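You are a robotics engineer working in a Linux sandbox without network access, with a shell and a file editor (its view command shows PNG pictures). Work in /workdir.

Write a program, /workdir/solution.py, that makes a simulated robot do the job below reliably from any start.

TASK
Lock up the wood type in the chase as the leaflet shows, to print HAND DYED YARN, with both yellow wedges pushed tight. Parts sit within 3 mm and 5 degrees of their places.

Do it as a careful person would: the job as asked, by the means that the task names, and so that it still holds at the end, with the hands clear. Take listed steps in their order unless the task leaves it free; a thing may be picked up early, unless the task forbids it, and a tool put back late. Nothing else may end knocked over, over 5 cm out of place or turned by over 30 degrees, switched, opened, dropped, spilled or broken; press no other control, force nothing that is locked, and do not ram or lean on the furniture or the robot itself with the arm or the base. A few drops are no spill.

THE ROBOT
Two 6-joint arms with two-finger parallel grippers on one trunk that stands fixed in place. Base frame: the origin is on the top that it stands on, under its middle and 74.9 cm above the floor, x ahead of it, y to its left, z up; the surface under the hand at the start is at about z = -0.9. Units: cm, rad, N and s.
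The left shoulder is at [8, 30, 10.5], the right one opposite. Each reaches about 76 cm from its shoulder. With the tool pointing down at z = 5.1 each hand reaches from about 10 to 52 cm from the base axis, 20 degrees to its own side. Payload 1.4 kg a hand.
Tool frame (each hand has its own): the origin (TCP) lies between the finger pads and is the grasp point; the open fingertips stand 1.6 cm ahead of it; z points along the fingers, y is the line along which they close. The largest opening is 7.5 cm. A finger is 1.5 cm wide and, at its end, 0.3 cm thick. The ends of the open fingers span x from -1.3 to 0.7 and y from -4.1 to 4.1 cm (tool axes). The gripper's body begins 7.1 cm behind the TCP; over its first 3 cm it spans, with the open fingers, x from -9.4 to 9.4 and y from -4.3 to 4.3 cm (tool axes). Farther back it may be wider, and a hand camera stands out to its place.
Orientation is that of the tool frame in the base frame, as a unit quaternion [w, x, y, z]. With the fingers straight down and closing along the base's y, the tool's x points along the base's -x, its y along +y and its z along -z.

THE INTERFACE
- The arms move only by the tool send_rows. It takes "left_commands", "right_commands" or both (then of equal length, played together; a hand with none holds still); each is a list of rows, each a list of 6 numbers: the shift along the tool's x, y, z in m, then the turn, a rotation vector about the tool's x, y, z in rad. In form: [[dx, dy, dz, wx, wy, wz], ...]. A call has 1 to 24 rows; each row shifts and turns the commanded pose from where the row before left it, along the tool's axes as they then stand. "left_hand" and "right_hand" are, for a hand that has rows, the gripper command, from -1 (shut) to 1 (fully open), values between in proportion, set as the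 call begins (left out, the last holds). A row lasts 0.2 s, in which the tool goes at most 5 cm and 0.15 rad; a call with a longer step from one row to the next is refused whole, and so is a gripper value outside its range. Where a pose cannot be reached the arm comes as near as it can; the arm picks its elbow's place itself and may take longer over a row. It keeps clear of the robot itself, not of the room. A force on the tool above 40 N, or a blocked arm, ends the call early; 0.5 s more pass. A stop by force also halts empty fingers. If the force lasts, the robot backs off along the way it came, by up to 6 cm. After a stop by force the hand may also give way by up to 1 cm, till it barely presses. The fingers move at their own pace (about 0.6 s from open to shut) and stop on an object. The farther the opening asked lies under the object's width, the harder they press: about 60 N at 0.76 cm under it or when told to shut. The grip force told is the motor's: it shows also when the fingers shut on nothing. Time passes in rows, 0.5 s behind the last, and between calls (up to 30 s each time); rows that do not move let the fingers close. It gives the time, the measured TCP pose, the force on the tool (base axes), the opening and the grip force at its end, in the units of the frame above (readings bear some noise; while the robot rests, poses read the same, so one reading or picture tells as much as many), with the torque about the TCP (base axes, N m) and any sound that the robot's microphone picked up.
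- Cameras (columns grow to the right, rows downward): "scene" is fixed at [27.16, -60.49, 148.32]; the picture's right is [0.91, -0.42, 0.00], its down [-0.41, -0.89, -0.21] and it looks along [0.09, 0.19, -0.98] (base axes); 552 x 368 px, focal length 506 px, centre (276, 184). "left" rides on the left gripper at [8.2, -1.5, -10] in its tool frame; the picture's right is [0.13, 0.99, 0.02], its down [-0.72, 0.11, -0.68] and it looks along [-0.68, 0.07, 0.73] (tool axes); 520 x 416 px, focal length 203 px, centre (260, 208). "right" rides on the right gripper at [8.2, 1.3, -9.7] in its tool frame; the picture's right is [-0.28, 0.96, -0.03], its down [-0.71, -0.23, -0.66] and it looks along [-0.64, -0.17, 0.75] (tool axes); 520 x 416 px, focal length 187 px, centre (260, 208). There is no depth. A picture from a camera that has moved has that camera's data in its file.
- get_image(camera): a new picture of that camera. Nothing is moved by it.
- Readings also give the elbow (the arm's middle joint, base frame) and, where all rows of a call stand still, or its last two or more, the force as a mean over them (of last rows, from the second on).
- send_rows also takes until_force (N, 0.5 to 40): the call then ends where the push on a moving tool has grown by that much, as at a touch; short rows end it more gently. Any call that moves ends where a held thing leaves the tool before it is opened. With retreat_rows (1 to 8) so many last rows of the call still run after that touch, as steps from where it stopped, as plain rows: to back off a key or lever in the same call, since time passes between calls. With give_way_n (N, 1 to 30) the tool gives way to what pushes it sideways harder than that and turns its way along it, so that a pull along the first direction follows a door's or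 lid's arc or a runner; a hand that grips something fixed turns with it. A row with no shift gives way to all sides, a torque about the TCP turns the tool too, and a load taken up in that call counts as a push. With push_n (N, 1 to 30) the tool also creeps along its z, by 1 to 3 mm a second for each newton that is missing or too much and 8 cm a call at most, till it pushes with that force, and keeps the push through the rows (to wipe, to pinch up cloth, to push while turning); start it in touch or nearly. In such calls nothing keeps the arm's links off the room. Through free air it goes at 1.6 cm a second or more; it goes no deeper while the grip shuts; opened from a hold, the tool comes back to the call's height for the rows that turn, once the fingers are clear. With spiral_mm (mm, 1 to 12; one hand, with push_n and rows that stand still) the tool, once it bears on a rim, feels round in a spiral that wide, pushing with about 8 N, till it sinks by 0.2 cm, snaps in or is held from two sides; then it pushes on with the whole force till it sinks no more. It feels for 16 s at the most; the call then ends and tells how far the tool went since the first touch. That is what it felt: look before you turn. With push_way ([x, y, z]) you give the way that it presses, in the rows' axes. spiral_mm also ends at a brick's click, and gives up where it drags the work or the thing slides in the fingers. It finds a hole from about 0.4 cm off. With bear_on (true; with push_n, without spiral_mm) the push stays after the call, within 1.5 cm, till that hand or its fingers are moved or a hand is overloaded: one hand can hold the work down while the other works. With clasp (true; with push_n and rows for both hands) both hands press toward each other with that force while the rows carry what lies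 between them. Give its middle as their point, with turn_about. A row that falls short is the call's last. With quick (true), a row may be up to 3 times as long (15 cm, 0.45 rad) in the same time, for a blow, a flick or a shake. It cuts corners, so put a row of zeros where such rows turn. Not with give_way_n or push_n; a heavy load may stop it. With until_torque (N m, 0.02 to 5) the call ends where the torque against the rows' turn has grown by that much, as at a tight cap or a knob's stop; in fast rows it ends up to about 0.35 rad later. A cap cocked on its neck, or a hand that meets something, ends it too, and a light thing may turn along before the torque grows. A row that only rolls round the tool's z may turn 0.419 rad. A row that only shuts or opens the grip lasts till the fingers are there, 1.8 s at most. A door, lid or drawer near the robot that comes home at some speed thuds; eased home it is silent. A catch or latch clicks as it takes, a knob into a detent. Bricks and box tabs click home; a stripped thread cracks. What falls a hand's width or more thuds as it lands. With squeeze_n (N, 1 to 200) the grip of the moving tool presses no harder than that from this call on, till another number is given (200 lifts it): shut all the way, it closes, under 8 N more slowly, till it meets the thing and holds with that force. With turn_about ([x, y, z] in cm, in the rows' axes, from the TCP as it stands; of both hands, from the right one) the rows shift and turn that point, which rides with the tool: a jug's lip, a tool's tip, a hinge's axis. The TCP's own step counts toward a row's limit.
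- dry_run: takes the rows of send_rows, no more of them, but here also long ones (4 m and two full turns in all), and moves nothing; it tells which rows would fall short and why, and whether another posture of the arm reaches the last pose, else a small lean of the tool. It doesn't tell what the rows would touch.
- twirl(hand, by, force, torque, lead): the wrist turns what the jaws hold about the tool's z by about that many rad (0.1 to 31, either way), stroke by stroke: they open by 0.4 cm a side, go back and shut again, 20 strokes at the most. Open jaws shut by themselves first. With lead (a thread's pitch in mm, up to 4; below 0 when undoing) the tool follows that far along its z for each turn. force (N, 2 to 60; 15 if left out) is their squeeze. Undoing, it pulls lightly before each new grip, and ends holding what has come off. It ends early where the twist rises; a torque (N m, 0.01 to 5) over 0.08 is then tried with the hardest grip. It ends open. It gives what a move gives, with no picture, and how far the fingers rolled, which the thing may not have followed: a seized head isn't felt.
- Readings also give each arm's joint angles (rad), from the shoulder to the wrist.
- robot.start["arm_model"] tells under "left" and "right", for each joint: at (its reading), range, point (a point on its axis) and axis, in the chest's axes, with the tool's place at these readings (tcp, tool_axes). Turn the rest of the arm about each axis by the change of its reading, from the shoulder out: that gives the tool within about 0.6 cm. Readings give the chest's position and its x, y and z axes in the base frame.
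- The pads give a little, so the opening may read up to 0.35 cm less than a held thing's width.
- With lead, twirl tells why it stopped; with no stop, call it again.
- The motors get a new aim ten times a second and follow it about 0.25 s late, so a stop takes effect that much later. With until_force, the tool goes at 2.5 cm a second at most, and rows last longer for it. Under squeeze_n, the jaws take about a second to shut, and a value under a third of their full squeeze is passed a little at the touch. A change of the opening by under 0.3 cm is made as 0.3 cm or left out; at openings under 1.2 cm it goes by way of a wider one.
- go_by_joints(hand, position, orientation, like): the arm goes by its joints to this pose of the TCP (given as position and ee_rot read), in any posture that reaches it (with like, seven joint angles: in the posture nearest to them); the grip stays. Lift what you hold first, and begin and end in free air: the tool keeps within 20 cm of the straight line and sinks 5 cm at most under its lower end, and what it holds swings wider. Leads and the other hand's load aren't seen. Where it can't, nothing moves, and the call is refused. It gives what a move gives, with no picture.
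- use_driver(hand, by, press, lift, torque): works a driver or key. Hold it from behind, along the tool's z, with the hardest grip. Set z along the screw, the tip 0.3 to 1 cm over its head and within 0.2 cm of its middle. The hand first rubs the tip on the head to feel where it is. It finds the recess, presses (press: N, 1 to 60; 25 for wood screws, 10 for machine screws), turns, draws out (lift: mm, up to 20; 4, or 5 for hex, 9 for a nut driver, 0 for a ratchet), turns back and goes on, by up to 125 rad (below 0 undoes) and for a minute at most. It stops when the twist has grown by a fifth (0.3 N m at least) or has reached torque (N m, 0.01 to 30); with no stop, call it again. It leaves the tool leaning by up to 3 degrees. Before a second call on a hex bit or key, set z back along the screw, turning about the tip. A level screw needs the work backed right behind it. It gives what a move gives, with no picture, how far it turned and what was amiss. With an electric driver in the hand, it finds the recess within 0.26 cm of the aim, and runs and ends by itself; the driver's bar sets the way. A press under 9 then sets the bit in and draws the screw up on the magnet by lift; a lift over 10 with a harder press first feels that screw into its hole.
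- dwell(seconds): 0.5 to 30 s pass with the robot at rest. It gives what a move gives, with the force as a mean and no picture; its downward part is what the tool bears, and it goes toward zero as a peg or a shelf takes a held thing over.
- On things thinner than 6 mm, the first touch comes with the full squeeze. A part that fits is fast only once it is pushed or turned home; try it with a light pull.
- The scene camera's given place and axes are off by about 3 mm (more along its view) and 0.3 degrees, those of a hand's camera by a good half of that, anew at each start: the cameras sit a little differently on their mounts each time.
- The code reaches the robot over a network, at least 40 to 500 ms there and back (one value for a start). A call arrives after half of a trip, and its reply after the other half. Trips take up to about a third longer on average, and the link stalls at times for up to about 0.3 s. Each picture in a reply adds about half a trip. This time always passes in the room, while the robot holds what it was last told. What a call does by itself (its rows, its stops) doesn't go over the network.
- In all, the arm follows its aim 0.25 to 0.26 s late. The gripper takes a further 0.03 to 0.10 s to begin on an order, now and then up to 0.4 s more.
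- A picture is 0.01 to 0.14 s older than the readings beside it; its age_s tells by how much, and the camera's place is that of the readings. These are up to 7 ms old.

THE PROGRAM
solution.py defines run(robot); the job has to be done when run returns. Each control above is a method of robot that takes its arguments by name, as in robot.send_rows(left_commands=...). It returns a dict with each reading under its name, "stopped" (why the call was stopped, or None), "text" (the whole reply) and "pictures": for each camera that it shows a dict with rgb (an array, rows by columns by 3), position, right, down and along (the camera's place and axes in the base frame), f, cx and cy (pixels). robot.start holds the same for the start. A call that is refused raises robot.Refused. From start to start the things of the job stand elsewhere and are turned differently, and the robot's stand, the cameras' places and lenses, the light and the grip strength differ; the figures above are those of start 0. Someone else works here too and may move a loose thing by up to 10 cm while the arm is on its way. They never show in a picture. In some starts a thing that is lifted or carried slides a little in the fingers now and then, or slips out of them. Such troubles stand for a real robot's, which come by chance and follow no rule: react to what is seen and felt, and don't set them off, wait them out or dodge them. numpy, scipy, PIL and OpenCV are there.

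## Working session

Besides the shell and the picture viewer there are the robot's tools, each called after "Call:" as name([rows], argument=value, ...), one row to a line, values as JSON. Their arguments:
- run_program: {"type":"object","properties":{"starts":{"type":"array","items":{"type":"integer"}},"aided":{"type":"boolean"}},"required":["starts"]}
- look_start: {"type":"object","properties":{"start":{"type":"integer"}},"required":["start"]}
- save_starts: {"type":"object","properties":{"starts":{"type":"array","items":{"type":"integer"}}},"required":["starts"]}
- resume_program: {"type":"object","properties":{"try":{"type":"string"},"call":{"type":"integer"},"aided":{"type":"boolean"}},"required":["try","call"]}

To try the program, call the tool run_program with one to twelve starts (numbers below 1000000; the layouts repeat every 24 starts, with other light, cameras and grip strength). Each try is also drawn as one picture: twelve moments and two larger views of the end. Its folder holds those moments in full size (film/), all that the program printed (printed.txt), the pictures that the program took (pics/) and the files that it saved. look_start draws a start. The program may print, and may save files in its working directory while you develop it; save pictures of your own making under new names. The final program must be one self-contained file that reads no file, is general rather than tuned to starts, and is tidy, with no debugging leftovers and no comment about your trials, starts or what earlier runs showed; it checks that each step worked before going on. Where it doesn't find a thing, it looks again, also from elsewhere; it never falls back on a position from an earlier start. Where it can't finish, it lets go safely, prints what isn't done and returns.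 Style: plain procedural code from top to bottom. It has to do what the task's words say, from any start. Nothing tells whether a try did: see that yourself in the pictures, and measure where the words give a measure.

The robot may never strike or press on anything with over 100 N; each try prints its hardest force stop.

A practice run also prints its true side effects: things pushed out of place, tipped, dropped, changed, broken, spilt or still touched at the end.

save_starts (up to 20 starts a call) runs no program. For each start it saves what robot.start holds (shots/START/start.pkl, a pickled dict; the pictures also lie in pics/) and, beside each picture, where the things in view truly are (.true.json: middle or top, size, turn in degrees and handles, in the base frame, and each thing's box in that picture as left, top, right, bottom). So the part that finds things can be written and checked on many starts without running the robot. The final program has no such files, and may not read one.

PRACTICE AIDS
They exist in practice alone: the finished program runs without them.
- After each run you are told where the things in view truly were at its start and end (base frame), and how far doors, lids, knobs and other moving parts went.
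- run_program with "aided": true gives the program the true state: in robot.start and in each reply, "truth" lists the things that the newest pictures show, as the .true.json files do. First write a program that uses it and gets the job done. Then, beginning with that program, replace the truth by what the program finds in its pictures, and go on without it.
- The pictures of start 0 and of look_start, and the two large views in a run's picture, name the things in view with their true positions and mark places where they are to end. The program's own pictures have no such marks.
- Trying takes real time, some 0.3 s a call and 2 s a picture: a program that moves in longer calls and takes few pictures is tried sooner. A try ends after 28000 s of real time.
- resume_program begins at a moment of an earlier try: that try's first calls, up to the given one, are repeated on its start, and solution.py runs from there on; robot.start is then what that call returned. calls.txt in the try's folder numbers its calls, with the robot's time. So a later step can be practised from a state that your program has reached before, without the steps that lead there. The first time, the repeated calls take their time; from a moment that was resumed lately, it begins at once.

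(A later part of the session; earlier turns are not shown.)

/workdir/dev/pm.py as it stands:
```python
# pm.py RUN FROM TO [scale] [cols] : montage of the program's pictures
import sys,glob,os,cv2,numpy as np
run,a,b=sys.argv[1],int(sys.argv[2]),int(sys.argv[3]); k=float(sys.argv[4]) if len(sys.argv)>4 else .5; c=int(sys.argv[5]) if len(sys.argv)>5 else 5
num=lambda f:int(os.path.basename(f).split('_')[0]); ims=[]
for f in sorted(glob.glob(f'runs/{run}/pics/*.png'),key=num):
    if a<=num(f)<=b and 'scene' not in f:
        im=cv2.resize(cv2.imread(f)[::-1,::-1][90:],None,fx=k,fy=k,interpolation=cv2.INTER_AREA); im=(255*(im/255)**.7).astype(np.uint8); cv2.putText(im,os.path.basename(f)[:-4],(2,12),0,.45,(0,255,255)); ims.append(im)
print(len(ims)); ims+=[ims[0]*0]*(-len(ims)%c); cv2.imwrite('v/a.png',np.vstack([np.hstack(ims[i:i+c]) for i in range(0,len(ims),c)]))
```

View /workdir/v/a.png

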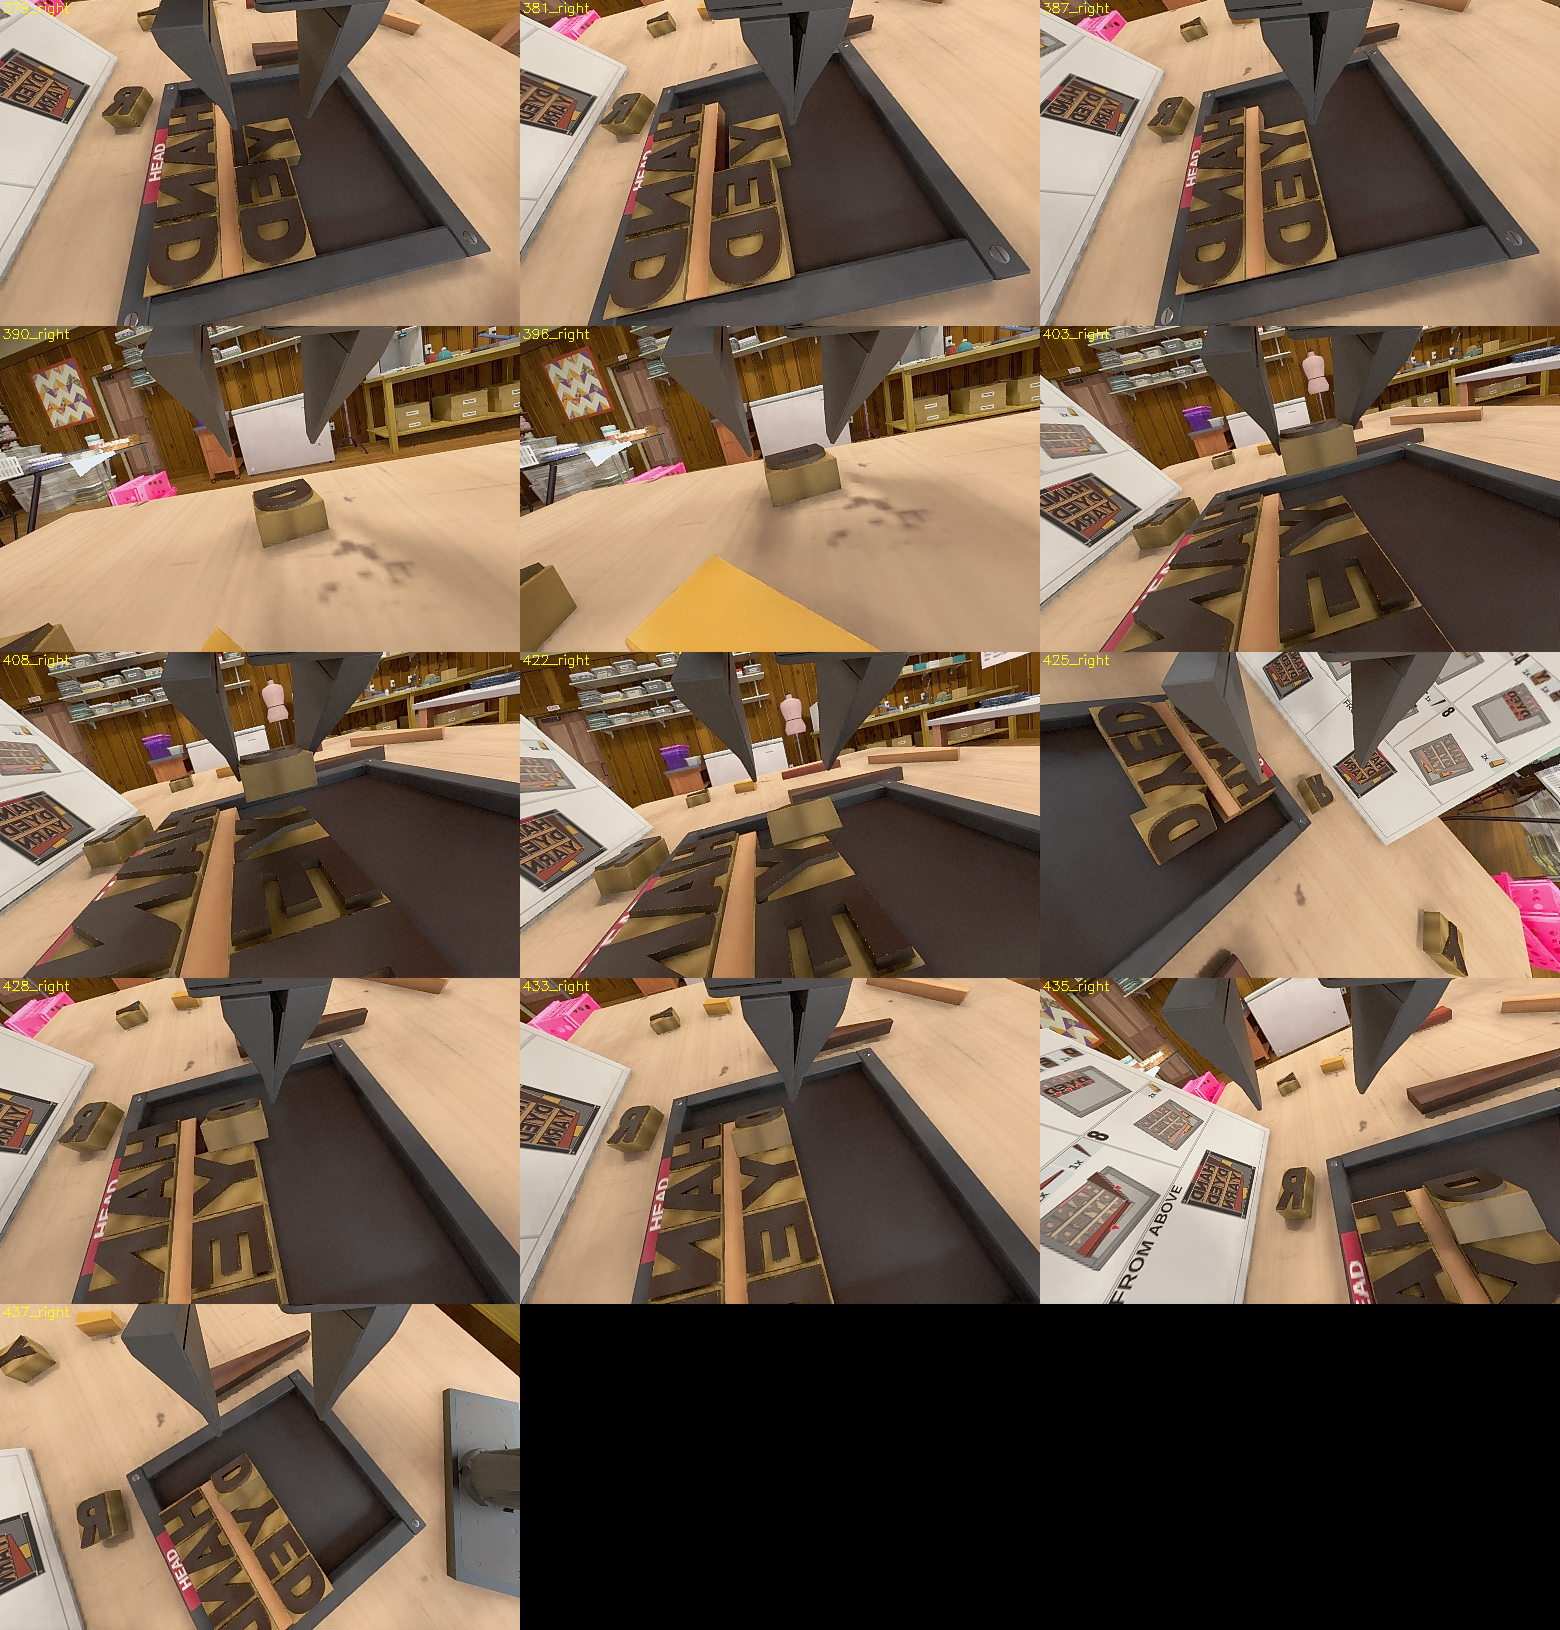

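```bash
cd /workdir && cat src/p8z_fallen.py
```

```text
# ---------------------------------------------------------------- parts that have fallen or do not sit flat

FACES = np.array([np.eye(4), spin(0, np.pi), *(spin(axis, side * np.pi / 2) for axis in (0, 1) for side in (1, -1))])
COMPASS = spin(2, np.arange(8) * np.pi / 4)[:, :3, 0].astype(np.float32)


def relief(middle, solids):
    """The heights of the table and the solids, a little shrunk, within 25 cm of a middle."""
    points = lattice(*[spread(25, 1 / GRAIN)] * 2, [job.x[LEVEL]])[:, [1, 0, 2]] + [*middle, 0]
    hits = [first_hits(solids, row + [0, 0, 6], row) for row in points.reshape(-1, 50 * GRAIN + 1, 3)]
    heights = cv2.erode(np.float32(job.x[LEVEL] + 6 - 6 * np.array(hits)), np.ones((3, 3)))
    return Record(corner=points[0, :2], heights=heights[..., None])


def skin(shape):
    """Points close together on a block's edges and along the middles of its faces."""
    across, up = np.transpose([(0, 0), (0.5, 0), (1, 0), (1, 0.5), (1, 1), (0.5, 1), (0, 1), (0, 0.5)])
    ends = [np.c_[a + np.outer(across, b - a), up * shape.top] for a, b in shape.outline[[[0, 3], [1, 2]]]]
    return np.linspace(*ends, int(np.ptp(shape.outline[:, 0]) / 0.8) + 2, dtype=np.float32).reshape(-1, 3)


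def footing(shape, frames, ground):
    """For a part in each frame: how far it floats above a relief, and how far it would be from balancing on it."""
    points = apply(np.float32(frames @ scaled(job.x[SIZE])), skin(shape))
    gaps = points[..., 2] - sample(ground.heights, (points[..., :2] - ground.corner) * GRAIN)[..., 0]
    least = gaps.min(1, keepdims=True)
    props = (points - points.mean(1, keepdims=True)) @ COMPASS.T - 5 * (gaps - least)[..., None]
    return least[:, 0], np.maximum(-props.max(1).min(1), 0)


def jostled(shape, frames, stray):
    """The frames shifted and turned at random about the part's middle, by about so many cm."""
    middle, half = shift(0, 0, shape.top / 2), np.ptp(shape.outline, axis=0) / 2
    scales = stray / np.array([1, 1, half.max(), 1, max(half[1], 1.2), max(half[0], 1.2)])
    changes = job.chance.normal(0, scales, (len(frames), 6)) * (job.chance.random((len(frames), 6)) < 0.6)
    return frames @ middle @ nudged(changes) @ inverse(middle)


def tumbled(shape, middle, stray, ground):
    """Random frames in which a part may have come to rest near a middle."""
    count, chance = 3000, job.chance
    faces = chance.choice(FACES[:4 if shape.outline.max() > 4 else 6], count)
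    extents = np.ptp(apply(faces, skin(shape)[::3]), axis=1)[:, :2]
    tilts = chance.uniform(-1, 1, (count, 2)) * np.minimum(2.6 / extents, 0.8) * (chance.random((count, 2)) < 0.55)
    frames = (shift(*chance.normal(middle, stray, (count, 2)).T) @ spin(2, chance.uniform(0, 2 * np.pi, count))
              @ spin(1, tilts[:, 0]) @ spin(0, tilts[:, 1]) @ faces @ shift(0, 0, -shape.top / 2))
    gaps, imbalance = footing(shape, frames, ground)
    return (shift(0, 0, -gaps) @ frames)[imbalance < 0.6]


def flips(shape):
    """The four ways round, in its own frame, in which a block takes up about the same room."""
    centre = shift(*shape.wires[:, 0].mean(0))
    return centre @ np.array([np.eye(4), *(spin(axis, np.pi) for axis in range(3))]) @ inverse(centre)


def dullness(kind, views, frames):
    """For a bright part in each frame: by how much what shows there is too dull for it."""
    core = apply(frames @ scaled(job.x[SIZE]), SHAPES[kind].face[::len(SHAPES[kind].face) // 8] * [1, 1, 0.6])
    values = np.hstack([sample(view.image, pixels(view, inverse(view.frame), core)) for view in views])
    return (np.clip(-0.1 - values[..., :3] @ GLOW.get(kind, [0, 0, 0]), 0, 0.3) * values[..., 3]).mean(1)


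def locate(kind, views, middle, stray):
    """The frame, however it is turned, in which a part best shows near a middle, and how clearly it does."""
    shape, solids = SHAPES[kind], all_solids()
    ground, depths = relief(middle, solids), [depth_map(view, solids) for view in views]

    def merits(frames, strict):
        wires = shape.all_wires if strict else shape.wires
        agree, count = sum(np.array(wire_scores(view, field, wires, frames @ scaled(job.x[SIZE])))
                           for view, field in zip(views, fields))
        gaps, imbalance = footing(shape, frames, ground)
        return ((agree - 0.12 * count) / (0.5 * len(views) * len(shape.wires)) - dullness(kind, views, frames)
                - (1 + strict) * (0.15 * np.maximum(abs(gaps) - 0.15, 0) + 0.05 * imbalance))

    fields = [wire_field(view, 1.6, depth) for view, depth in zip(views, depths)]
    batches = (tumbled(shape, middle, stray, ground) for _ in range(int(40 * stray)))
    frames = np.vstack([batch[np.argsort(-merits(batch, False))[:3]] for batch in batches if len(batch)])
    for round_, step in enumerate(np.geomspace(0.3, 0.04, 14)):
        if round_ == 5:
            fields = [wire_field(view, 0.9, depth) for view, depth in zip(views, depths)]
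            frames = (frames[:, None] @ flips(shape)).reshape(-1, 4, 4)
        tries = np.concatenate([frames, jostled(shape, np.tile(frames, (3000 // len(frames), 1, 1)), step)])
        scores = merits(tries, round_ >= 5).reshape(-1, len(frames))
        frames = tries.reshape(-1, len(frames), 4, 4)[scores.argmax(0), np.arange(len(frames))]
        frames = frames[np.argsort(-scores.max(0))[:int(0.6 * len(frames)) + 2]]
    return frames[0], scores.max()


def inked_way_round(shape, views, frame):
    """The frame of a letter's block, flipped so that its glyph is where the ink shows, or else out of sight."""
    if abs(frame[2, 2]) < 0.7:
        views = views + [look_closely(frame[:2, 3], side=side * frame[:3, 2] * [1, 1, 0]) for side in (1, -1)]
    frames, scores = frame @ flips(shape), np.zeros(4)
    for view in filter(None, views):
        for i, points in enumerate(apply(frames @ scaled(job.x[SIZE]), shape.face)):
            values, eye = sample(view.image, pixels(view, inverse(view.frame), points)), view.frame[:3, 3]
            shown = (values[:, 3] > 0.99) & (first_hits(all_solids(), points, eye) == 1)
            if shown.mean() > 0.5:
                (light, both), (_, ink) = np.cov(values[shown, :3] @ BRIGHTNESS, shape.ink[shown])
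                scores[i] += (max(unit(eye - points.mean(0)) @ frames[i, :3, 2], 0) ** 2
                              * (-both / np.sqrt(light * ink + 1e-4) - 0.42))
    note("ink", scores)
    return frames[scores.argmax()]


def place_thing(kind, frame):
    """Adds a part that lies in a frame. One that is not upright counts as a plain block with its top towards +x."""
    shape, axis = SHAPES[kind], abs(frame[2, :3]).argmax()
    if kind in ("strip", "wedge") and frame[2, 2] < 0:
        frame = frame @ flips(shape)[1]
    if frame[2, 2] < abs(frame[2, axis]):
        sizes = np.r_[np.ptp(shape.outline[:, 0]), (shape.outline[2:, 1] - shape.outline[:2, 1]).mean(), shape.top]
        up, top = np.eye(3)[axis] * np.sign(frame[2, axis]), np.eye(3)[2 if axis < 2 else sizes[:2].argmin()]
        turn = shift(*shape.outline.mean(0) * job.x[SIZE], shape.top / 2 * job.x[SIZE])
        turn[:3, :3] = np.transpose([top, np.cross(up, top), up])
        width, depth, height = sizes @ abs(turn[:3, :3])
        kind, frame = f"{kind} fallen on face {axis}", frame @ turn @ shift(0, 0, -height / 2 * job.x[SIZE])
        SHAPES.setdefault(kind, block_shape(rectangle(width, depth), height, np.pi))
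    thing = new_thing(kind, spot_of(frame), 0.15, 1)
    lay(thing, spot_of(frame))
    if abs(apply(inverse(thing_frame(thing)) @ frame, np.c_[thing.shape.outline, np.zeros(4)])[:, 2]).max() > 0.55:
        yaw, *tilts = Rotation.from_matrix(frame[:3, :3]).as_euler("ZXY")
        job.x[thing.slot], thing.seated = [*frame[:2, 3], yaw, frame[2, 3] - job.x[LEVEL], *tilts], False
    return thing


def find_fallen(kind, middle, stray):
    """Looks from several sides for a part that has fallen near a middle. True if it is found."""
    views = []
    for _ in range(4):
        views += filter(None, [look_closely(middle, views, 16)])
    keep_case(kind, views, middle, stray)  # dev
    frame, score = locate(kind, views, middle, stray) if views else (None, 0)
    note("score", kind, score)
    if score > 0.35:
        place_thing(kind, inked_way_round(SHAPES[kind], views, frame) if kind in LETTERS else frame)
        note("located", job.things[-1].kind, job.x[job.things[-1].slot], job.things[-1].seated, score)
    return score > 0.35


def inspect(thing, kind):
    """Finds a thing anew, as a part of a kind: it may have shifted, or lie on its side or on its neighbours."""
    spot = job.x[thing.slot[:3]]
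    forget(thing)
    if not find_fallen(kind, spot[:2], 1):
        lay(new_thing(thing.kind, spot, 0.15, 1), spot)


def is_perched(step):
    """Looks from several sides whether a stick that seems to be in its place has its end on the chase's wall."""
    shape, size, place, views = SHAPES[step.kind], job.x[SIZE], in_chase(step.spot), []
    for _ in range(3):
        views += filter(None, [look_closely((place @ shift(-6))[:2, 3], views)])
    if not views:
        return False
    half, solids = shape.outline.max() * size, all_solids(step.thing)
    wires = shape.wires[(shape.wires[:, 0, 0] < 0) & (shape.wires[:, 0, 2] > 0)]
    over, across, yaw = lattice(np.arange(-0.25, 3.5, 0.1), spread(0.28, 0.07), spread(0.01, 0.01)).T
    frames = (place @ shift(-over, across) @ spin(2, yaw) @ shift(half)
              @ spin(1, (over > 0.1) * (WALL_TOP - FLOOR) * size / (2 * half - over)) @ shift(-half) @ scaled(size))
    agree, count = sum(np.array(wire_scores(view, wire_field(view, 0.9, depth_map(view, solids)), wires, frames))
                       for view in views)
    note("perch", step.kind, np.array([(agree / (count + 3))[k].max() for k in (over < 0.1, over > 0.1)]))
    return over[(agree / (count + 3)).argmax()] > 0.1


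def lose(thing, stray):
    """Forgets a part, so that it is looked for again. It may have tumbled by about so many cm."""
    job.lost.append((upright_kind(thing), job.x[thing.slot[:2]], stray))
    forget(thing)


def find_lost():
    while job.lost:
        kind, middle, stray = job.lost.pop()
        if not (stray and find_fallen(kind, middle, stray) or search_for(kind, middle, 15, 5, stray > 0)):
            for offset in [0, *(9 * COMPASS[::2, :2])]:
                if find_fallen(kind, middle + offset, 4):
                    break


def quarter_turns(arm, thing, hold, frames, costs):
    """The cost and the frame for setting a fallen part down at one of the frames, if possible turned so that it
    tips upright. A long part would come to lie on a finger, so it is rolled over afterwards."""
    half_width, half_height = thing.shape.outline[:, 0].max() * job.x[SIZE], thing.shape.top / 2 * job.x[SIZE]
    plans, costs = [(np.inf, None)], costs + 0.4 * remoteness(frames[:, :3, 3])
    turns = [] if upright_kind(thing) in FAMILIES[1] else [(1.57, 0), (1.4, 0.3), (1.25, 1), (1.12, 2.5), (1.0, 5)]
    for angle, cost in [*turns, (0, 30)]:
        turned = (shift(0, 0, half_width * np.sin(angle) + half_height * np.cos(angle))
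                  @ spin(1, -angle) @ shift(0, 0, -half_height))
        if (turned @ hold)[2, 2] < -0.3 and len(frames):
            total = (cost + costs
                     + strain(arm, thing, shift(0, 0, 0.5) @ frames @ turned @ hold, grip_widths(thing, hold) + 0.5))
            plans.append((total.min(), frames[total.argmin()] @ turned))
    return min(plans, key=lambda plan: plan[0])


def plan_turn(thing):
    """Like plan_pick, for giving a fallen part a quarter turn."""
    yaw, tilt, along = lattice(np.arange(4) * np.pi / 2, spread(0.9, 0.15),
                               spread(1, 1) * 0.25 * thing.shape.outline.max()).T
    height = np.maximum(thing.shape.top / 2 * job.x[SIZE], 1.05 + 0.2 * abs(tilt))
    holds = shift(0, 0, height) @ spin(2, yaw) @ shift(along) @ DOWN @ spin(1, -tilt) @ shift(0, 0, -1.1)
    holds = holds[grip_widths(thing, holds) < 5.5]
    (frames, detours), plans = free_frames(thing), [(np.inf, None, None, np.inf)]
    for arm in job.arms:
        tools = thing_frame(thing) @ holds
        costs = (strain(arm, thing, tools, grip_widths(thing, holds) + 1.5)
                 + 2 * tried_before(tools) + 3 * abs(holds[:, 0, 1]))
        for i in np.argsort(costs + 4 * holds[:, 0, 2])[:min(np.isfinite(costs).sum(), 12)]:
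            plans.append((costs[i] + quarter_turns(arm, thing, holds[i], frames, detours)[0],
                          arm, holds[i], costs.min() - 3))
    return min(plans, key=lambda plan: plan[0])


def turn_up(thing):
    """Sets a held, fallen part down with a quarter turn."""
    cost, frame = quarter_turns(thing.holder, thing, hold_of(thing), *free_frames(thing))
    if np.isinf(cost):
        raise Trouble(f"there is nowhere to put the {upright_kind(thing)} down")
    note("turn", cost, frame[:3, 3], frame[2, 2])
    set_down(thing, lambda _: shift(0, 0, [0.7, 0.1]) @ frame, False)
    if frame[2, 2] < 0.9:
        lose(thing, 1.5)


def roll_over(thing):
    """Rolls a long, fallen part over one edge, with the shut fingers on its top. False if there is no room."""
    half, top = thing.shape.outline[:, 0].max() * job.x[SIZE], thing.shape.top * job.x[SIZE]
    sides = [np.pi] if "taper fallen on face 1" in thing.kind else [0, np.pi]
    side, yaw, lean, tilt, along = lattice(sides, [-np.pi / 2, np.pi / 2],
                                           [0, 0.15, 0.3], spread(0.6, 0.15), spread(3, 1.5)).T
    edges, fingers = (spin(2, side) @ shift(half),
                      spin(1, lean) @ spin(0, tilt) @ spin(2, yaw) @ DOWN @ shift(0, 0, -1.6))
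    strokes = edges @ shift([[-0.6], [2.6]], along, [[top], [top - 0.75]]) @ fingers
    room = room_around(apply(thing_frame(thing) @ edges, lattice([top], spread(7, 1), [1.2])), 0, [thing]).min(1)
    first, last = thing_frame(thing) @ strokes
    awkward = (np.interp(room, [0.3, 1.1], [3, 0], np.inf) + 3 * tilt ** 2
               + 0.2 * along ** 2 + job.chance.random(len(room)))
    costs = np.array([awkward + strain(arm, thing, first, 0) + strain(arm, thing, last, 0) for arm in job.arms])
    note("roll", costs.min())
    if costs.min() > 12:
        return False
    arm, stroke = job.arms[costs.min(1).argmin()], strokes[:, costs.min(0).argmin()]
    travel(arm, reachable(arm, shift(0, 0, 3) @ thing_frame(thing) @ stroke[0]), 0)
    for height in (1.5, 0.5):
        look(arm)
        descend(arm, shift(0, 0, height) @ thing_frame(thing) @ stroke[0], 0.15, np.inf)
    for tool, force in zip(thing_frame(thing) @ stroke, (3, 9 if top < 2 * half else 5)):
        glide(arm, tool, 0.25, force=(0, 0, -force))
    rise(arm, HOVER)
    lose(thing, 1.5 if "taper" in thing.kind else 0)
    return True
```

```bash
cd /workdir && cat src/p9_forme.py
```

```text
# ---------------------------------------------------------------- pushing parts home

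SNUG, TIGHT = 4, 16  # the forces on the wedges


def off_place(step, thing):
    """How far a part is from a step's place, along the chase's axes: x, y and yaw."""
    off = spot_of(inverse(in_chase([*step.spot[:2], 0])) @ thing_frame(thing))
    return np.r_[off[:2], wrap(off[2] - step.spot[2], thing.shape.period)]


def shortfall(step):
    """How far a step's part has yet to be pushed."""
    off = off_place(step, step.thing)[:2]
    return -off @ spin(2, step.spot[2])[:2, 0] if step.kind == "wedge" else (off * [1, -1]).max()


def excess(step):
    """How much more than is accepted a step's part is short of the left wall and the head. Each push that has not
    helped makes more acceptable."""
    off = off_place(step, step.thing)
    return off[:2] * [1, -1] + abs(off[2]) - np.interp(step.pushes, [0, 1, 3, 4, 8], [0.15, 0.22, 0.35, 0.9, 1.7])


def run_up(thing):
    return 0.3 if "taper" in thing.kind else 0.55


def plan_push(thing, way, distance):
    """To push a part one way: the arm, the frame of its shut fingers as they touch, and how far they can go.
    None if they have no room."""
    frame = thing_frame(thing)
    corners = footprint(thing.kind, spot_of(frame))
    side = (outward(corners) @ way).argmin()
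    inward, ends = -outward(corners)[side], corners[[side, (side + 1) % 4]]
    half = length(ends[1] - ends[0]) / 2
    face = shift(*ends.mean(0), frame[2, 3]) @ spin(2, np.arctan2(inward[1], inward[0]))
    levels = [0.55, 0.95, 1.35] if "taper" in thing.kind or not thing.seated else [0.55]
    yaw, lean, tilt, aside, height = lattice(np.arange(8) * np.pi / 4, [-0.3, -0.15, 0, 0.15, 0.3, 0.45, 0.6],
                                             spread(0.5, 0.17), spread(2, 1) * max(0.25, 0.22 * half), levels).T
    tools = spin(1, -lean) @ spin(0, tilt) @ spin(2, yaw) @ DOWN @ shift(0, 0, -1.5)
    points = apply(tools, SHUT_BALLS[:, :3])
    lift = height * job.x[SIZE] - (points[..., 2] - SHUT_BALLS[:, 3]).min(1)
    heights, fronts = points[..., 2] + lift[:, None], points[..., 0] + SHUT_BALLS[:, 3]
    lead, tip_lead = (np.where(heights < top, fronts, -9).max(1)
                      for top in (thing.shape.top * job.x[SIZE], height[:, None] + 0.65))
    tools = face @ shift(-lead, aside, lift) @ tools
    astray = np.where(heights < height[:, None] + 0.65, abs(points[..., 1] + aside[:, None]), 9).min(1)
    awkward = (3 * np.maximum(lead - tip_lead, 0) + 5 * (height - 0.55) ** 2
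               + 2 * lean ** 2 + 3 * tilt ** 2 + 1.2 * abs(np.sin(2 * yaw))
               + 2 * (aside / max(half, 1)) ** 2 + 8 * np.maximum(astray + 0.2 - half, 0) + tried_before(tools))
    awkward[lead < -1] = np.inf  # the fingertips would pass over the part
    plans = []
    for arm in job.arms:
        costs = awkward + strain(arm, None, shift(*(-run_up(thing) * way)) @ tools, 0) + 2 * (not arm.at_work)
        fair = np.argsort(costs)[:150]
        for far in [distance, *np.arange(1.5, distance - 1.5, 1.5)]:
            total = (costs[fair] + 0.5 * strain(arm, thing, shift(*(far * way)) @ tools[fair], 0)
                     + 2 * (distance - far) ** 0.5)
            plans.append((total.min(), arm, tools[fair[total.argmin()]], far))
    cost, *plan = min(plans, key=lambda plan: plan[0])
    note("push plan", plan[0].name, cost, plan[2])
    return plan if np.isfinite(cost) else None


def get_behind(thing, way, distance):
    """Brings shut fingers down behind a part. Returns the plan for the push, brought up to date."""
    plan, back = plan_push(thing, way, distance), -run_up(thing) * way
    if not plan:
        raise Trouble(f"the fingers find no room beside the {thing.kind}")
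    arm, tool, far = plan
    beside = inverse(thing_frame(thing)) @ tool
    travel(arm, reachable(arm, shift(*back, 2.8) @ tool), 0)
    look(arm)
    tool = thing_frame(thing) @ beside
    descend(arm, shift(*back, 2.2) @ tool, 0.15)
    glide(arm, shift(*back) @ tool, within=0.25)
    return arm, tool, far


def back_off(arm, way):
    tool = shift(*(-0.4 * way)) @ tool_frame(arm)
    glide(arm, shift(0, 0, [0, HOVER]) @ tool, within=np.inf)


def push_home(step, axis):
    """Pushes a part to the left wall (axis 0) or to the head (axis 1), and a little the other way too."""
    homeward = (thing_frame(job.chase)[:2, :2] * [-1, 1]).T
    way, distance = homeward[axis], max((off_place(step, step.thing)[:2] * [1, -1])[axis], 0)
    arm, tool, _ = get_behind(step.thing, way, distance)
    glide(arm, [tool, shift(*((distance + 0.7) * way + 0.35 * homeward[1 - axis])) @ tool], 0.35)
    note("pushed", axis, distance)
    if step.pushes[axis] > 2:
        job.failed.append(tool)
    back_off(arm, way)
    closed = off_place(step, step.thing) * [1 - axis, axis, 0.8]
    job.x[step.thing.slot[:3]] -= thing_frame(job.chase)[:3, :3] @ closed
    loosen(step.thing, 0.2 + 0.2 * distance, 0.2 / length(step.thing.shape.outline).max())
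    check_on(arm, step.thing)


def press(arm, line, way, force):
    """Presses the fingertips with a force (x, y, z), keeping them on the line that runs one way through a tool
    frame. Returns how far along it they are."""
    off = (apply(tool_frame(arm), TIP) - apply(line, TIP))[0]
    astray = off - (off @ way) * way
    q = reachable(arm, shift(*(off - astray)) @ line)
    lead = leverage(arm, q, force - 0.25 * length(force) * np.tanh(astray / 0.5))
    aim = q + arm.bias + lead + FRICTION_LAG * np.tanh(lead * STIFFNESS / length(force) / 10) / 2
    send(arm, [*np.linspace(arm.aim, aim, 4)[1:], aim])
    return (apply(tool_frame(arm), TIP) - apply(line, TIP))[0] @ way


def relax(arm):
    send(arm, np.linspace(arm.aim, arm.q, 5)[1:])


def drive_wedge(step):
    """Pushes a wedge along its wall until it goes no farther under the step's force, bearing down on it so that
    it does not climb. Where the hand lacks room for the whole way, it pushes part of the way."""
    place, wedge = in_chase(step.spot), step.thing
    way = place[:3, 0]
    distance = max((place - thing_frame(wedge))[:3, 3] @ way, 0)
    arm, tool, far = get_behind(wedge, way[:2], distance)
    if far < distance:
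        glide(arm, [tool, shift(*(far * way)) @ tool], 0.4)
        back_off(arm, way[:2])
        job.x[wedge.slot[:2]] += (far - 0.4) * way[:2]
        loosen(wedge, 0.4, 0.05)
        check_on(arm, wedge)
        return
    home = shift(*((place - thing_frame(wedge)) @ [-2.15, 0, 0, 1])[:2]) @ tool
    glide(arm, [tool, shift(*(0.4 * way)) @ home], 0.4)
    for force in [*np.arange(3, step.force, 2.5), step.force]:
        along = press(arm, home, way, force * (way - [0, 0, 0.4]))
        note("press", force, along, apply(inverse(place) @ tool_frame(arm), TIP)[0], place[:3, :3].T @ LOG[-1]["r"][arm.name + "_wrist_force"])
        if along > 0.9:
            break
    relax(arm)
    glide(arm, shift(*((along - 0.9) * way)) @ home, 0.4)
    rise(arm, HOVER)
    job.x[wedge.slot[:3]] = spot_of(shift(*(min(along, 0) * way)) @ place)
    reset_doubt(wedge, [0.3, 0.3, 0.04, 0.12, 0.01, 0.04])
    may_have_slid(way * (0.1 + max(along, 0)) * step.force / TIGHT)
    step.pushes[0] += 1
    step.firm = force > (SNUG + TIGHT) / 2
    check_on(arm, wedge, 1 + (step.force == TIGHT))


def may_have_slid(move):
    """Allows for the whole forme having been pushed along or turned."""
    for share, turn in ((1, 0), (0, length(move) / 20)):
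        change = np.zeros(len(job.x))
        for thing in forme():
            x, y = job.x[thing.slot[:2]] - job.x[job.chase.slot[:2]]
            change[thing.slot[:3]] = share * move + turn * np.array([-y, x, 1])
        job.cov += np.outer(change, change)


def end_lifts(wedge):
    """How far a wedge's two ends stand above the chase's floor."""
    return apply(inverse(in_chase([0, 0, 0])) @ thing_frame(wedge), lattice([-2.15, 2.15], [0], [0]))[:, 2]


def get_on_top(thing, along):
    """Brings shut fingers down to just above a part's top. Returns the arm and the frame in which they touch it."""
    top = apply(shape_frame(thing), np.array([[along, 0, thing.shape.top]]) + [*thing.shape.outline.mean(0), 0])[0]
    yaw, tilt = lattice(spread(3, 0.25), spread(0.6, 0.1)).T
    tools = shift(*top) @ spin(2, yaw) @ DOWN @ spin(1, tilt) @ shift(0, 0, -1.6)
    costs = np.array([strain(arm, thing, tools, 0) + 3 * abs(tilt) + (not arm.at_work) for arm in job.arms])
    if np.isinf(costs.min()):
        raise Trouble(f"the top of the {thing.kind} cannot be reached")
    arm, tool = job.arms[costs.min(1).argmin()], tools[costs.min(0).argmin()]
    travel(arm, reachable(arm, shift(0, 0, 2.5) @ tool), 0)
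    descend(arm, shift(0, 0, 0.5) @ tool, 0.15)
    return arm, tool


def tamp(wedge):
    """Presses down a wedge that has climbed."""
    (arm, tool), down = get_on_top(wedge, 2 * end_lifts(wedge).argmax() - 1), np.array([0, 0, -1.0])
    for force in (3, 8, 14, 20):
        press(arm, tool, down, force * down)
    relax(arm)
    rise(arm, HOVER)
    lay(wedge, job.x[wedge.slot[:3]])


def nudge(thing, tries):
    """Moves a part that is hemmed in to where it has more room: from behind if the fingers fit, else by its top."""
    rim = apply(shape_frame(thing), skin(thing.shape)) * [1, 1, 0] + [0, 0, job.x[LEVEL] + 1.3]
    moves = np.vstack([1.8 * COMPASS, 3 * COMPASS]) @ thing_frame(job.chase)[:3, :3].T
    room = room_around(rim + np.linspace(moves / 3, moves, 3)[:, :, None], 0, [thing])
    merits = job.chance.normal(room.mean((0, 2)) + room[-1].mean(1), 0.01 * min(tries, 5) ** 2)
    moves = moves[np.argsort(-merits), :2]
    for move in 1.8 * unit(moves[:4]):
        if plan_push(thing, unit(move), length(move)):
            arm, tool, far = get_behind(thing, unit(move), length(move))
            glide(arm, [tool, shift(*(far * unit(move))) @ tool], 0.35)
            note("shove", thing.kind, move, far)
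            break
    else:
        (arm, tool), move = get_on_top(thing, 0), moves[0]
        note("nudge", thing.kind, move)
        glide(arm, tool, 0.3, force=(0, 0, -4))
        glide(arm, shift(*move) @ tool, 0.4, force=(0, 0, -4))
    job.failed.append(tool)
    rise(arm, HOVER)
    job.x[thing.slot[:2]] += 0.7 * move
    lose(thing, 1.5)


# ---------------------------------------------------------------- the job

def check_on(arm, thing, count=1, stray=2):
    """Looks at a part so many times, and from elsewhere if need be. One that does not show counts as lost."""
    before, views = job.looks, [look(arm)]
    while len(views) < (count if thing.seen > before else 4) and views[-1]:
        views.append(look_closely(job.x[thing.slot[:3]], views))
    if thing.seen <= before:
        lose(thing, stray)
        raise Trouble(f"the {thing.kind} is gone")


def find_chase_again():
    """Looks for a chase that may have been moved, with what lies in it."""
    spot, before = job.x[job.chase.slot[:3]], job.looks
    views = list(islice(sweep(spot[:2], 20), 4))
    if job.chase.seen <= before:
        move = at_spot(find_chase([soften(view) for view in views + [scene_view()]], spot, 12)) @ inverse(at_spot(spot))
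        note("chase moved", spot_of(move @ at_spot(spot)) - spot)
        for thing in forme():
            job.x[thing.slot[:3]] = spot_of(move @ thing_frame(thing))
            loosen(thing, 0.5, 0.05)
        go_over(views)
    job.chase.misses = 0


def search_for(kind, middle, radius, count, may_have_tumbled, in_chase_too=True):
    """Looks for one more part of a kind, in so many views round a middle. True if it is found."""
    family, lack, known = next(kinds for kinds in FAMILIES if kind in kinds), lacking(kind), len(job.things)
    views, but = list(islice(sweep(middle, radius), count)), job.chase if in_chase_too else None
    for find in take_stock(views, [family], but)[:3] if views else []:
        if lacking(kind) >= lack:
            for _ in range(2):
                views += filter(None, [look_closely(find.spot, views)])
            take_stock(views[-3:], [family], but)
    go_over(views[-5:])
    if may_have_tumbled and kind not in LETTERS and job.things[known:]:
        # On its side a plain block may pass for an upright one, or for another of its family.
        inspect(min(job.things[known:], key=lambda thing: thing.kind != kind), kind)
    return lacking(kind) < lack


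def leaflet_steps():
    """The parts in the leaflet's order, with their spots in the chase, whose head is at +y."""
    steps = []
    (left, foot), (right, head) = -INSIDE / 2, INSIDE / 2
    y = head
    for line in LINES:
        if line != LINES[0]:
            steps.append(("strip", [left + 6.705, y - STRIP_WIDTH / 2, 0]))
            y -= STRIP_WIDTH
        x = left
        for letter in line:
            steps.append((letter, [x + LETTER_WIDTH[letter] / 2, y - LETTER_LENGTH / 2, 0]))
            x += LETTER_WIDTH[letter]
        y -= LETTER_LENGTH
    steps += [("dark taper", [x + 1.553, head - 7.475, -np.pi / 2]), ("red taper", [left + 6.68, y - 1.475, 0]),
              ("wedge", [right - 0.86, head - 7.475, np.pi / 2 - HALF_TAPER]),
              ("wedge", [left + 6.68, foot + 0.86, np.pi + HALF_TAPER])]
    return [Record(kind=kind, spot=np.array(spot), thing=None, done=False, force=SNUG, fetches=0, drags=0, landings=0,
                   stuck=0, inspections=0, pushes=[0, 0], firm=False, doubted=False) for kind, spot in steps]


def loose_parts(step):
    return [thing for thing in job.things if upright_kind(thing) == step.kind
            and not any(thing is other.thing for other in job.steps if other is not step)]


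def fetch(step):
    """Takes up the handiest part for a step, or first draws it to where it can be taken."""
    for _ in range(2):
        for thing in job.things:
            if (not loose_parts(step) and step.kind in LETTERS and thing.kind in LETTERS
                    and lacking(thing.kind) < 0 and not thing.seated):
                read_again(thing)
        if not loose_parts(step):
            for thing in job.things:
                if "taper" in step.kind and "taper" in thing.kind and not thing.seated:
                    forget(thing)
            search_for(step.kind, job.middle, 55, 24, step.fetches > 0, in_chase_too=step.fetches > 0)
    if not loose_parts(step):
        raise GiveUp(f"no {step.kind} is to be seen")
    if any(near_place(step, thing) for thing in loose_parts(step)):
        return
    parts = sorted(loose_parts(step), key=lambda thing: -thing.trust)
    in_the_way = [thing for thing in parts if job.x[thing.slot[3]]]
    parts = in_the_way or parts[:max(len(parts) + min(lacking(step.kind), 0), 1) + step.stuck // 4]
    set_fixtures(max(0.5 - 0.25 * step.stuck, -0.25))
    plans = [(*(plan_pick(step, thing) if thing.kind == step.kind else plan_turn(thing)), thing) for thing in parts]
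    cost, arm, hold, easiest, thing = min(plans, key=lambda plan: plan[0])
    if step.kind in FAMILIES[1] and thing.kind != step.kind and not in_the_way and roll_over(thing):
        return
    if np.isinf(cost) or easiest > 3.5 + step.drags and remoteness(thing_frame(thing)[None, :3, 3]) > 2:
        drag_cost, *plan = min(((*plan_drag(thing), thing) for thing in parts if not job.x[thing.slot[3]]),
                               key=lambda plan: plan[0], default=[np.inf])
        if drag_cost < min(6 + 1.5 * step.stuck, 20):
            note("drag", step.kind, job.x[thing.slot[:3]], easiest, drag_cost, plan[2])
            step.drags += 1
            drag(*plan)
            return
    if np.isinf(cost):
        step.stuck, step.pushes = step.stuck + 1, [0, 0]
        if job.x[thing.slot[3]] or thing.kind != step.kind:
            return nudge(thing, step.stuck)
        raise Trouble(f"the {step.kind} cannot be reached")
    note("fetch", step.kind, job.x[thing.slot[:3]], arm.name, cost, "at", hold[:3, 3], "z", hold[:3, 2], "y", hold[:3, 1])
    step.thing, step.fetches, step.landings, step.pushes = thing, step.fetches + 1, 0, [0, 0]
    take_up(arm, thing, hold)


def near_place(step, thing):
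    """Whether a part lies in the chase so that pushing will bring it to a step's place."""
    off = off_place(step, thing)
    return (thing.kind == step.kind and thing.seated and abs(off[2]) < 0.4
            and length(off[:2]) < (7.5 if step.kind == "wedge" else 2.6))


def advance(step):
    """Does the next thing that a step needs. True when it needs nothing more."""
    if step.thing and step.thing.holder:
        arm = step.thing.holder
        if step.thing.kind != step.kind:
            turn_up(step.thing)
            return False
        deliver(step, step.thing)
        if step.thing.poor_holds and not step.thing.seated and not step.doubted:
            step.doubted = True  # a part that sat badly in the fingers may not lie as it is thought to
            lose(step.thing, 3)
        else:
            check_on(arm, step.thing)
        return False
    step.thing = next((thing for thing in loose_parts(step) if near_place(step, thing)), None)
    if step.thing is None:
        note("off", step.kind, "loose")
        fetch(step)
        return False
    off = off_place(step, step.thing)
    note("off", step.kind, off * [1, 1, 57.3], end_lifts(step.thing) if step.kind == "wedge" else "")
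    if step.kind == "wedge":
        if step.pushes[1] < 2 and end_lifts(step.thing).max() > 0.25:
            step.pushes = [0, step.pushes[1] + 1]
            tamp(step.thing)
        elif step.pushes[0] < (3 if shortfall(step) > (0.25 if step.force == TIGHT else 3) else 1):
            drive_wedge(step)
        else:
            return True
        return False
    if (step.done or (off[:2] * [1, -1]).min() < -0.33) and step.inspections < 2:
        step.inspections += 1
        inspect(step.thing, step.kind)
    elif excess(step).max() > 0:
        axis = excess(step).argmax()
        step.pushes[axis] += 1
        push_home(step, axis)
    elif step.kind == "dark taper" and step.inspections < 5 and is_perched(step):
        step.inspections += 1
        inspect(step.thing, step.kind)
    else:
        return True
    return False


def regroup():
    """After a trouble, gets the hands clear and checks on whatever is in doubt."""
    for arm in job.arms:
        if arm.held and arm.gap < 0.4:
            thing = arm.held
            let_go(thing)
            lose(thing, 4)
        recover(arm)
        if tool_frame(arm)[2, 3] < job.x[LEVEL] + HOVER + 1:
            rise(arm, job.x[LEVEL] + HOVER + 2.5 - tool_frame(arm)[2, 3])
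    if job.chase.misses > 2:
        find_chase_again()
    for thing in job.things:
        if any(step.done and thing is step.thing for step in job.steps):
            continue
        if thing.empty_grips > 1:
            job.phantoms.append(footprint(thing.kind, job.x[thing.slot[:3]]))
            forget(thing)
        elif thing.misses > 2 and thing is not job.chase and not any(arm.held for arm in job.arms):
            check_on(max(job.arms, key=lambda arm: arm.at_work), thing, stray=0)


def still_done(step):
    return (step.done and any(thing is step.thing for thing in job.things) and near_place(step, step.thing)
            and (step.kind == "wedge" or job.steps[-2].done or excess(step).max() < 0.7))


def next_step():
    return next((step for step in job.steps if not still_done(step)), None)


def carry_out(step):
    """Works at a step until it is done, or, with its part still on the table, an earlier step has come undone."""
    trouble = None
    for _ in range(60):
        try:
            if trouble:
                regroup()
            trouble = None
            find_lost()
            step.done = advance(step)
            begun = step.thing and (step.thing.holder or step.thing.seated)
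            if step.done or not begun and next_step() is not step:
                return
        except Trouble as new_trouble:
            trouble = new_trouble
            note("TROUBLE", trouble)
    raise GiveUp(trouble or f"the {step.kind} will not go into its place")


def lock_up():
    """Puts the parts in, with the wedges snug, and then pushes the wedges tight."""
    for _ in range(2 * len(job.steps)):
        if next_step():
            carry_out(next_step())
        elif job.steps[-1].force < TIGHT:
            for step in job.steps[-2:]:
                step.force, step.done, step.pushes = TIGHT, False, [0, 0]
    for step in job.steps:  # dev
        note("end", step.kind, off_place(step, step.thing) * [1, 1, 57.3], end_lifts(step.thing) if step.kind == "wedge" else "")


def put_aside(arm):
    """Sets down on the table what a hand still holds."""
    for _ in range(4):
        try:
            regroup()
            if arm.held:
                frames, costs = free_frames(arm.held)
                costs = costs + strain(arm, arm.held, frames @ planning_hold(arm.held), arm.gap + 1.5)
                set_down(arm.held, lambda _: shift(0, 0, [0.5, -0.15]) @ frames[costs.argmin()], False)
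            return
        except Trouble:
            continue


def run(robot):
    begin(robot)
    try:
        survey()
        lock_up()
    except (GiveUp, Trouble) as reason:
        print("Giving up:", reason)
    for arm in job.arms:
        if arm.held:
            put_aside(arm)
    park_both()
    for number, step in enumerate(job.steps, 1):
        # The dark taper shows poorly in the chase, but its wedge gets home only if the taper is home too.
        if not still_done(step) or step.kind != "dark taper" and abs(shortfall(step)) > 0.3:
            print(f"Not done: part {number} ({step.kind}) is not in its place.")
        elif step.kind == "wedge" and not step.firm:
            print(f"Not done: part {number} (wedge) is not tight.")
```

```bash
cd /workdir && python dev/pm.py 058_start409 438 500 1.0 4
```

```text
20
```

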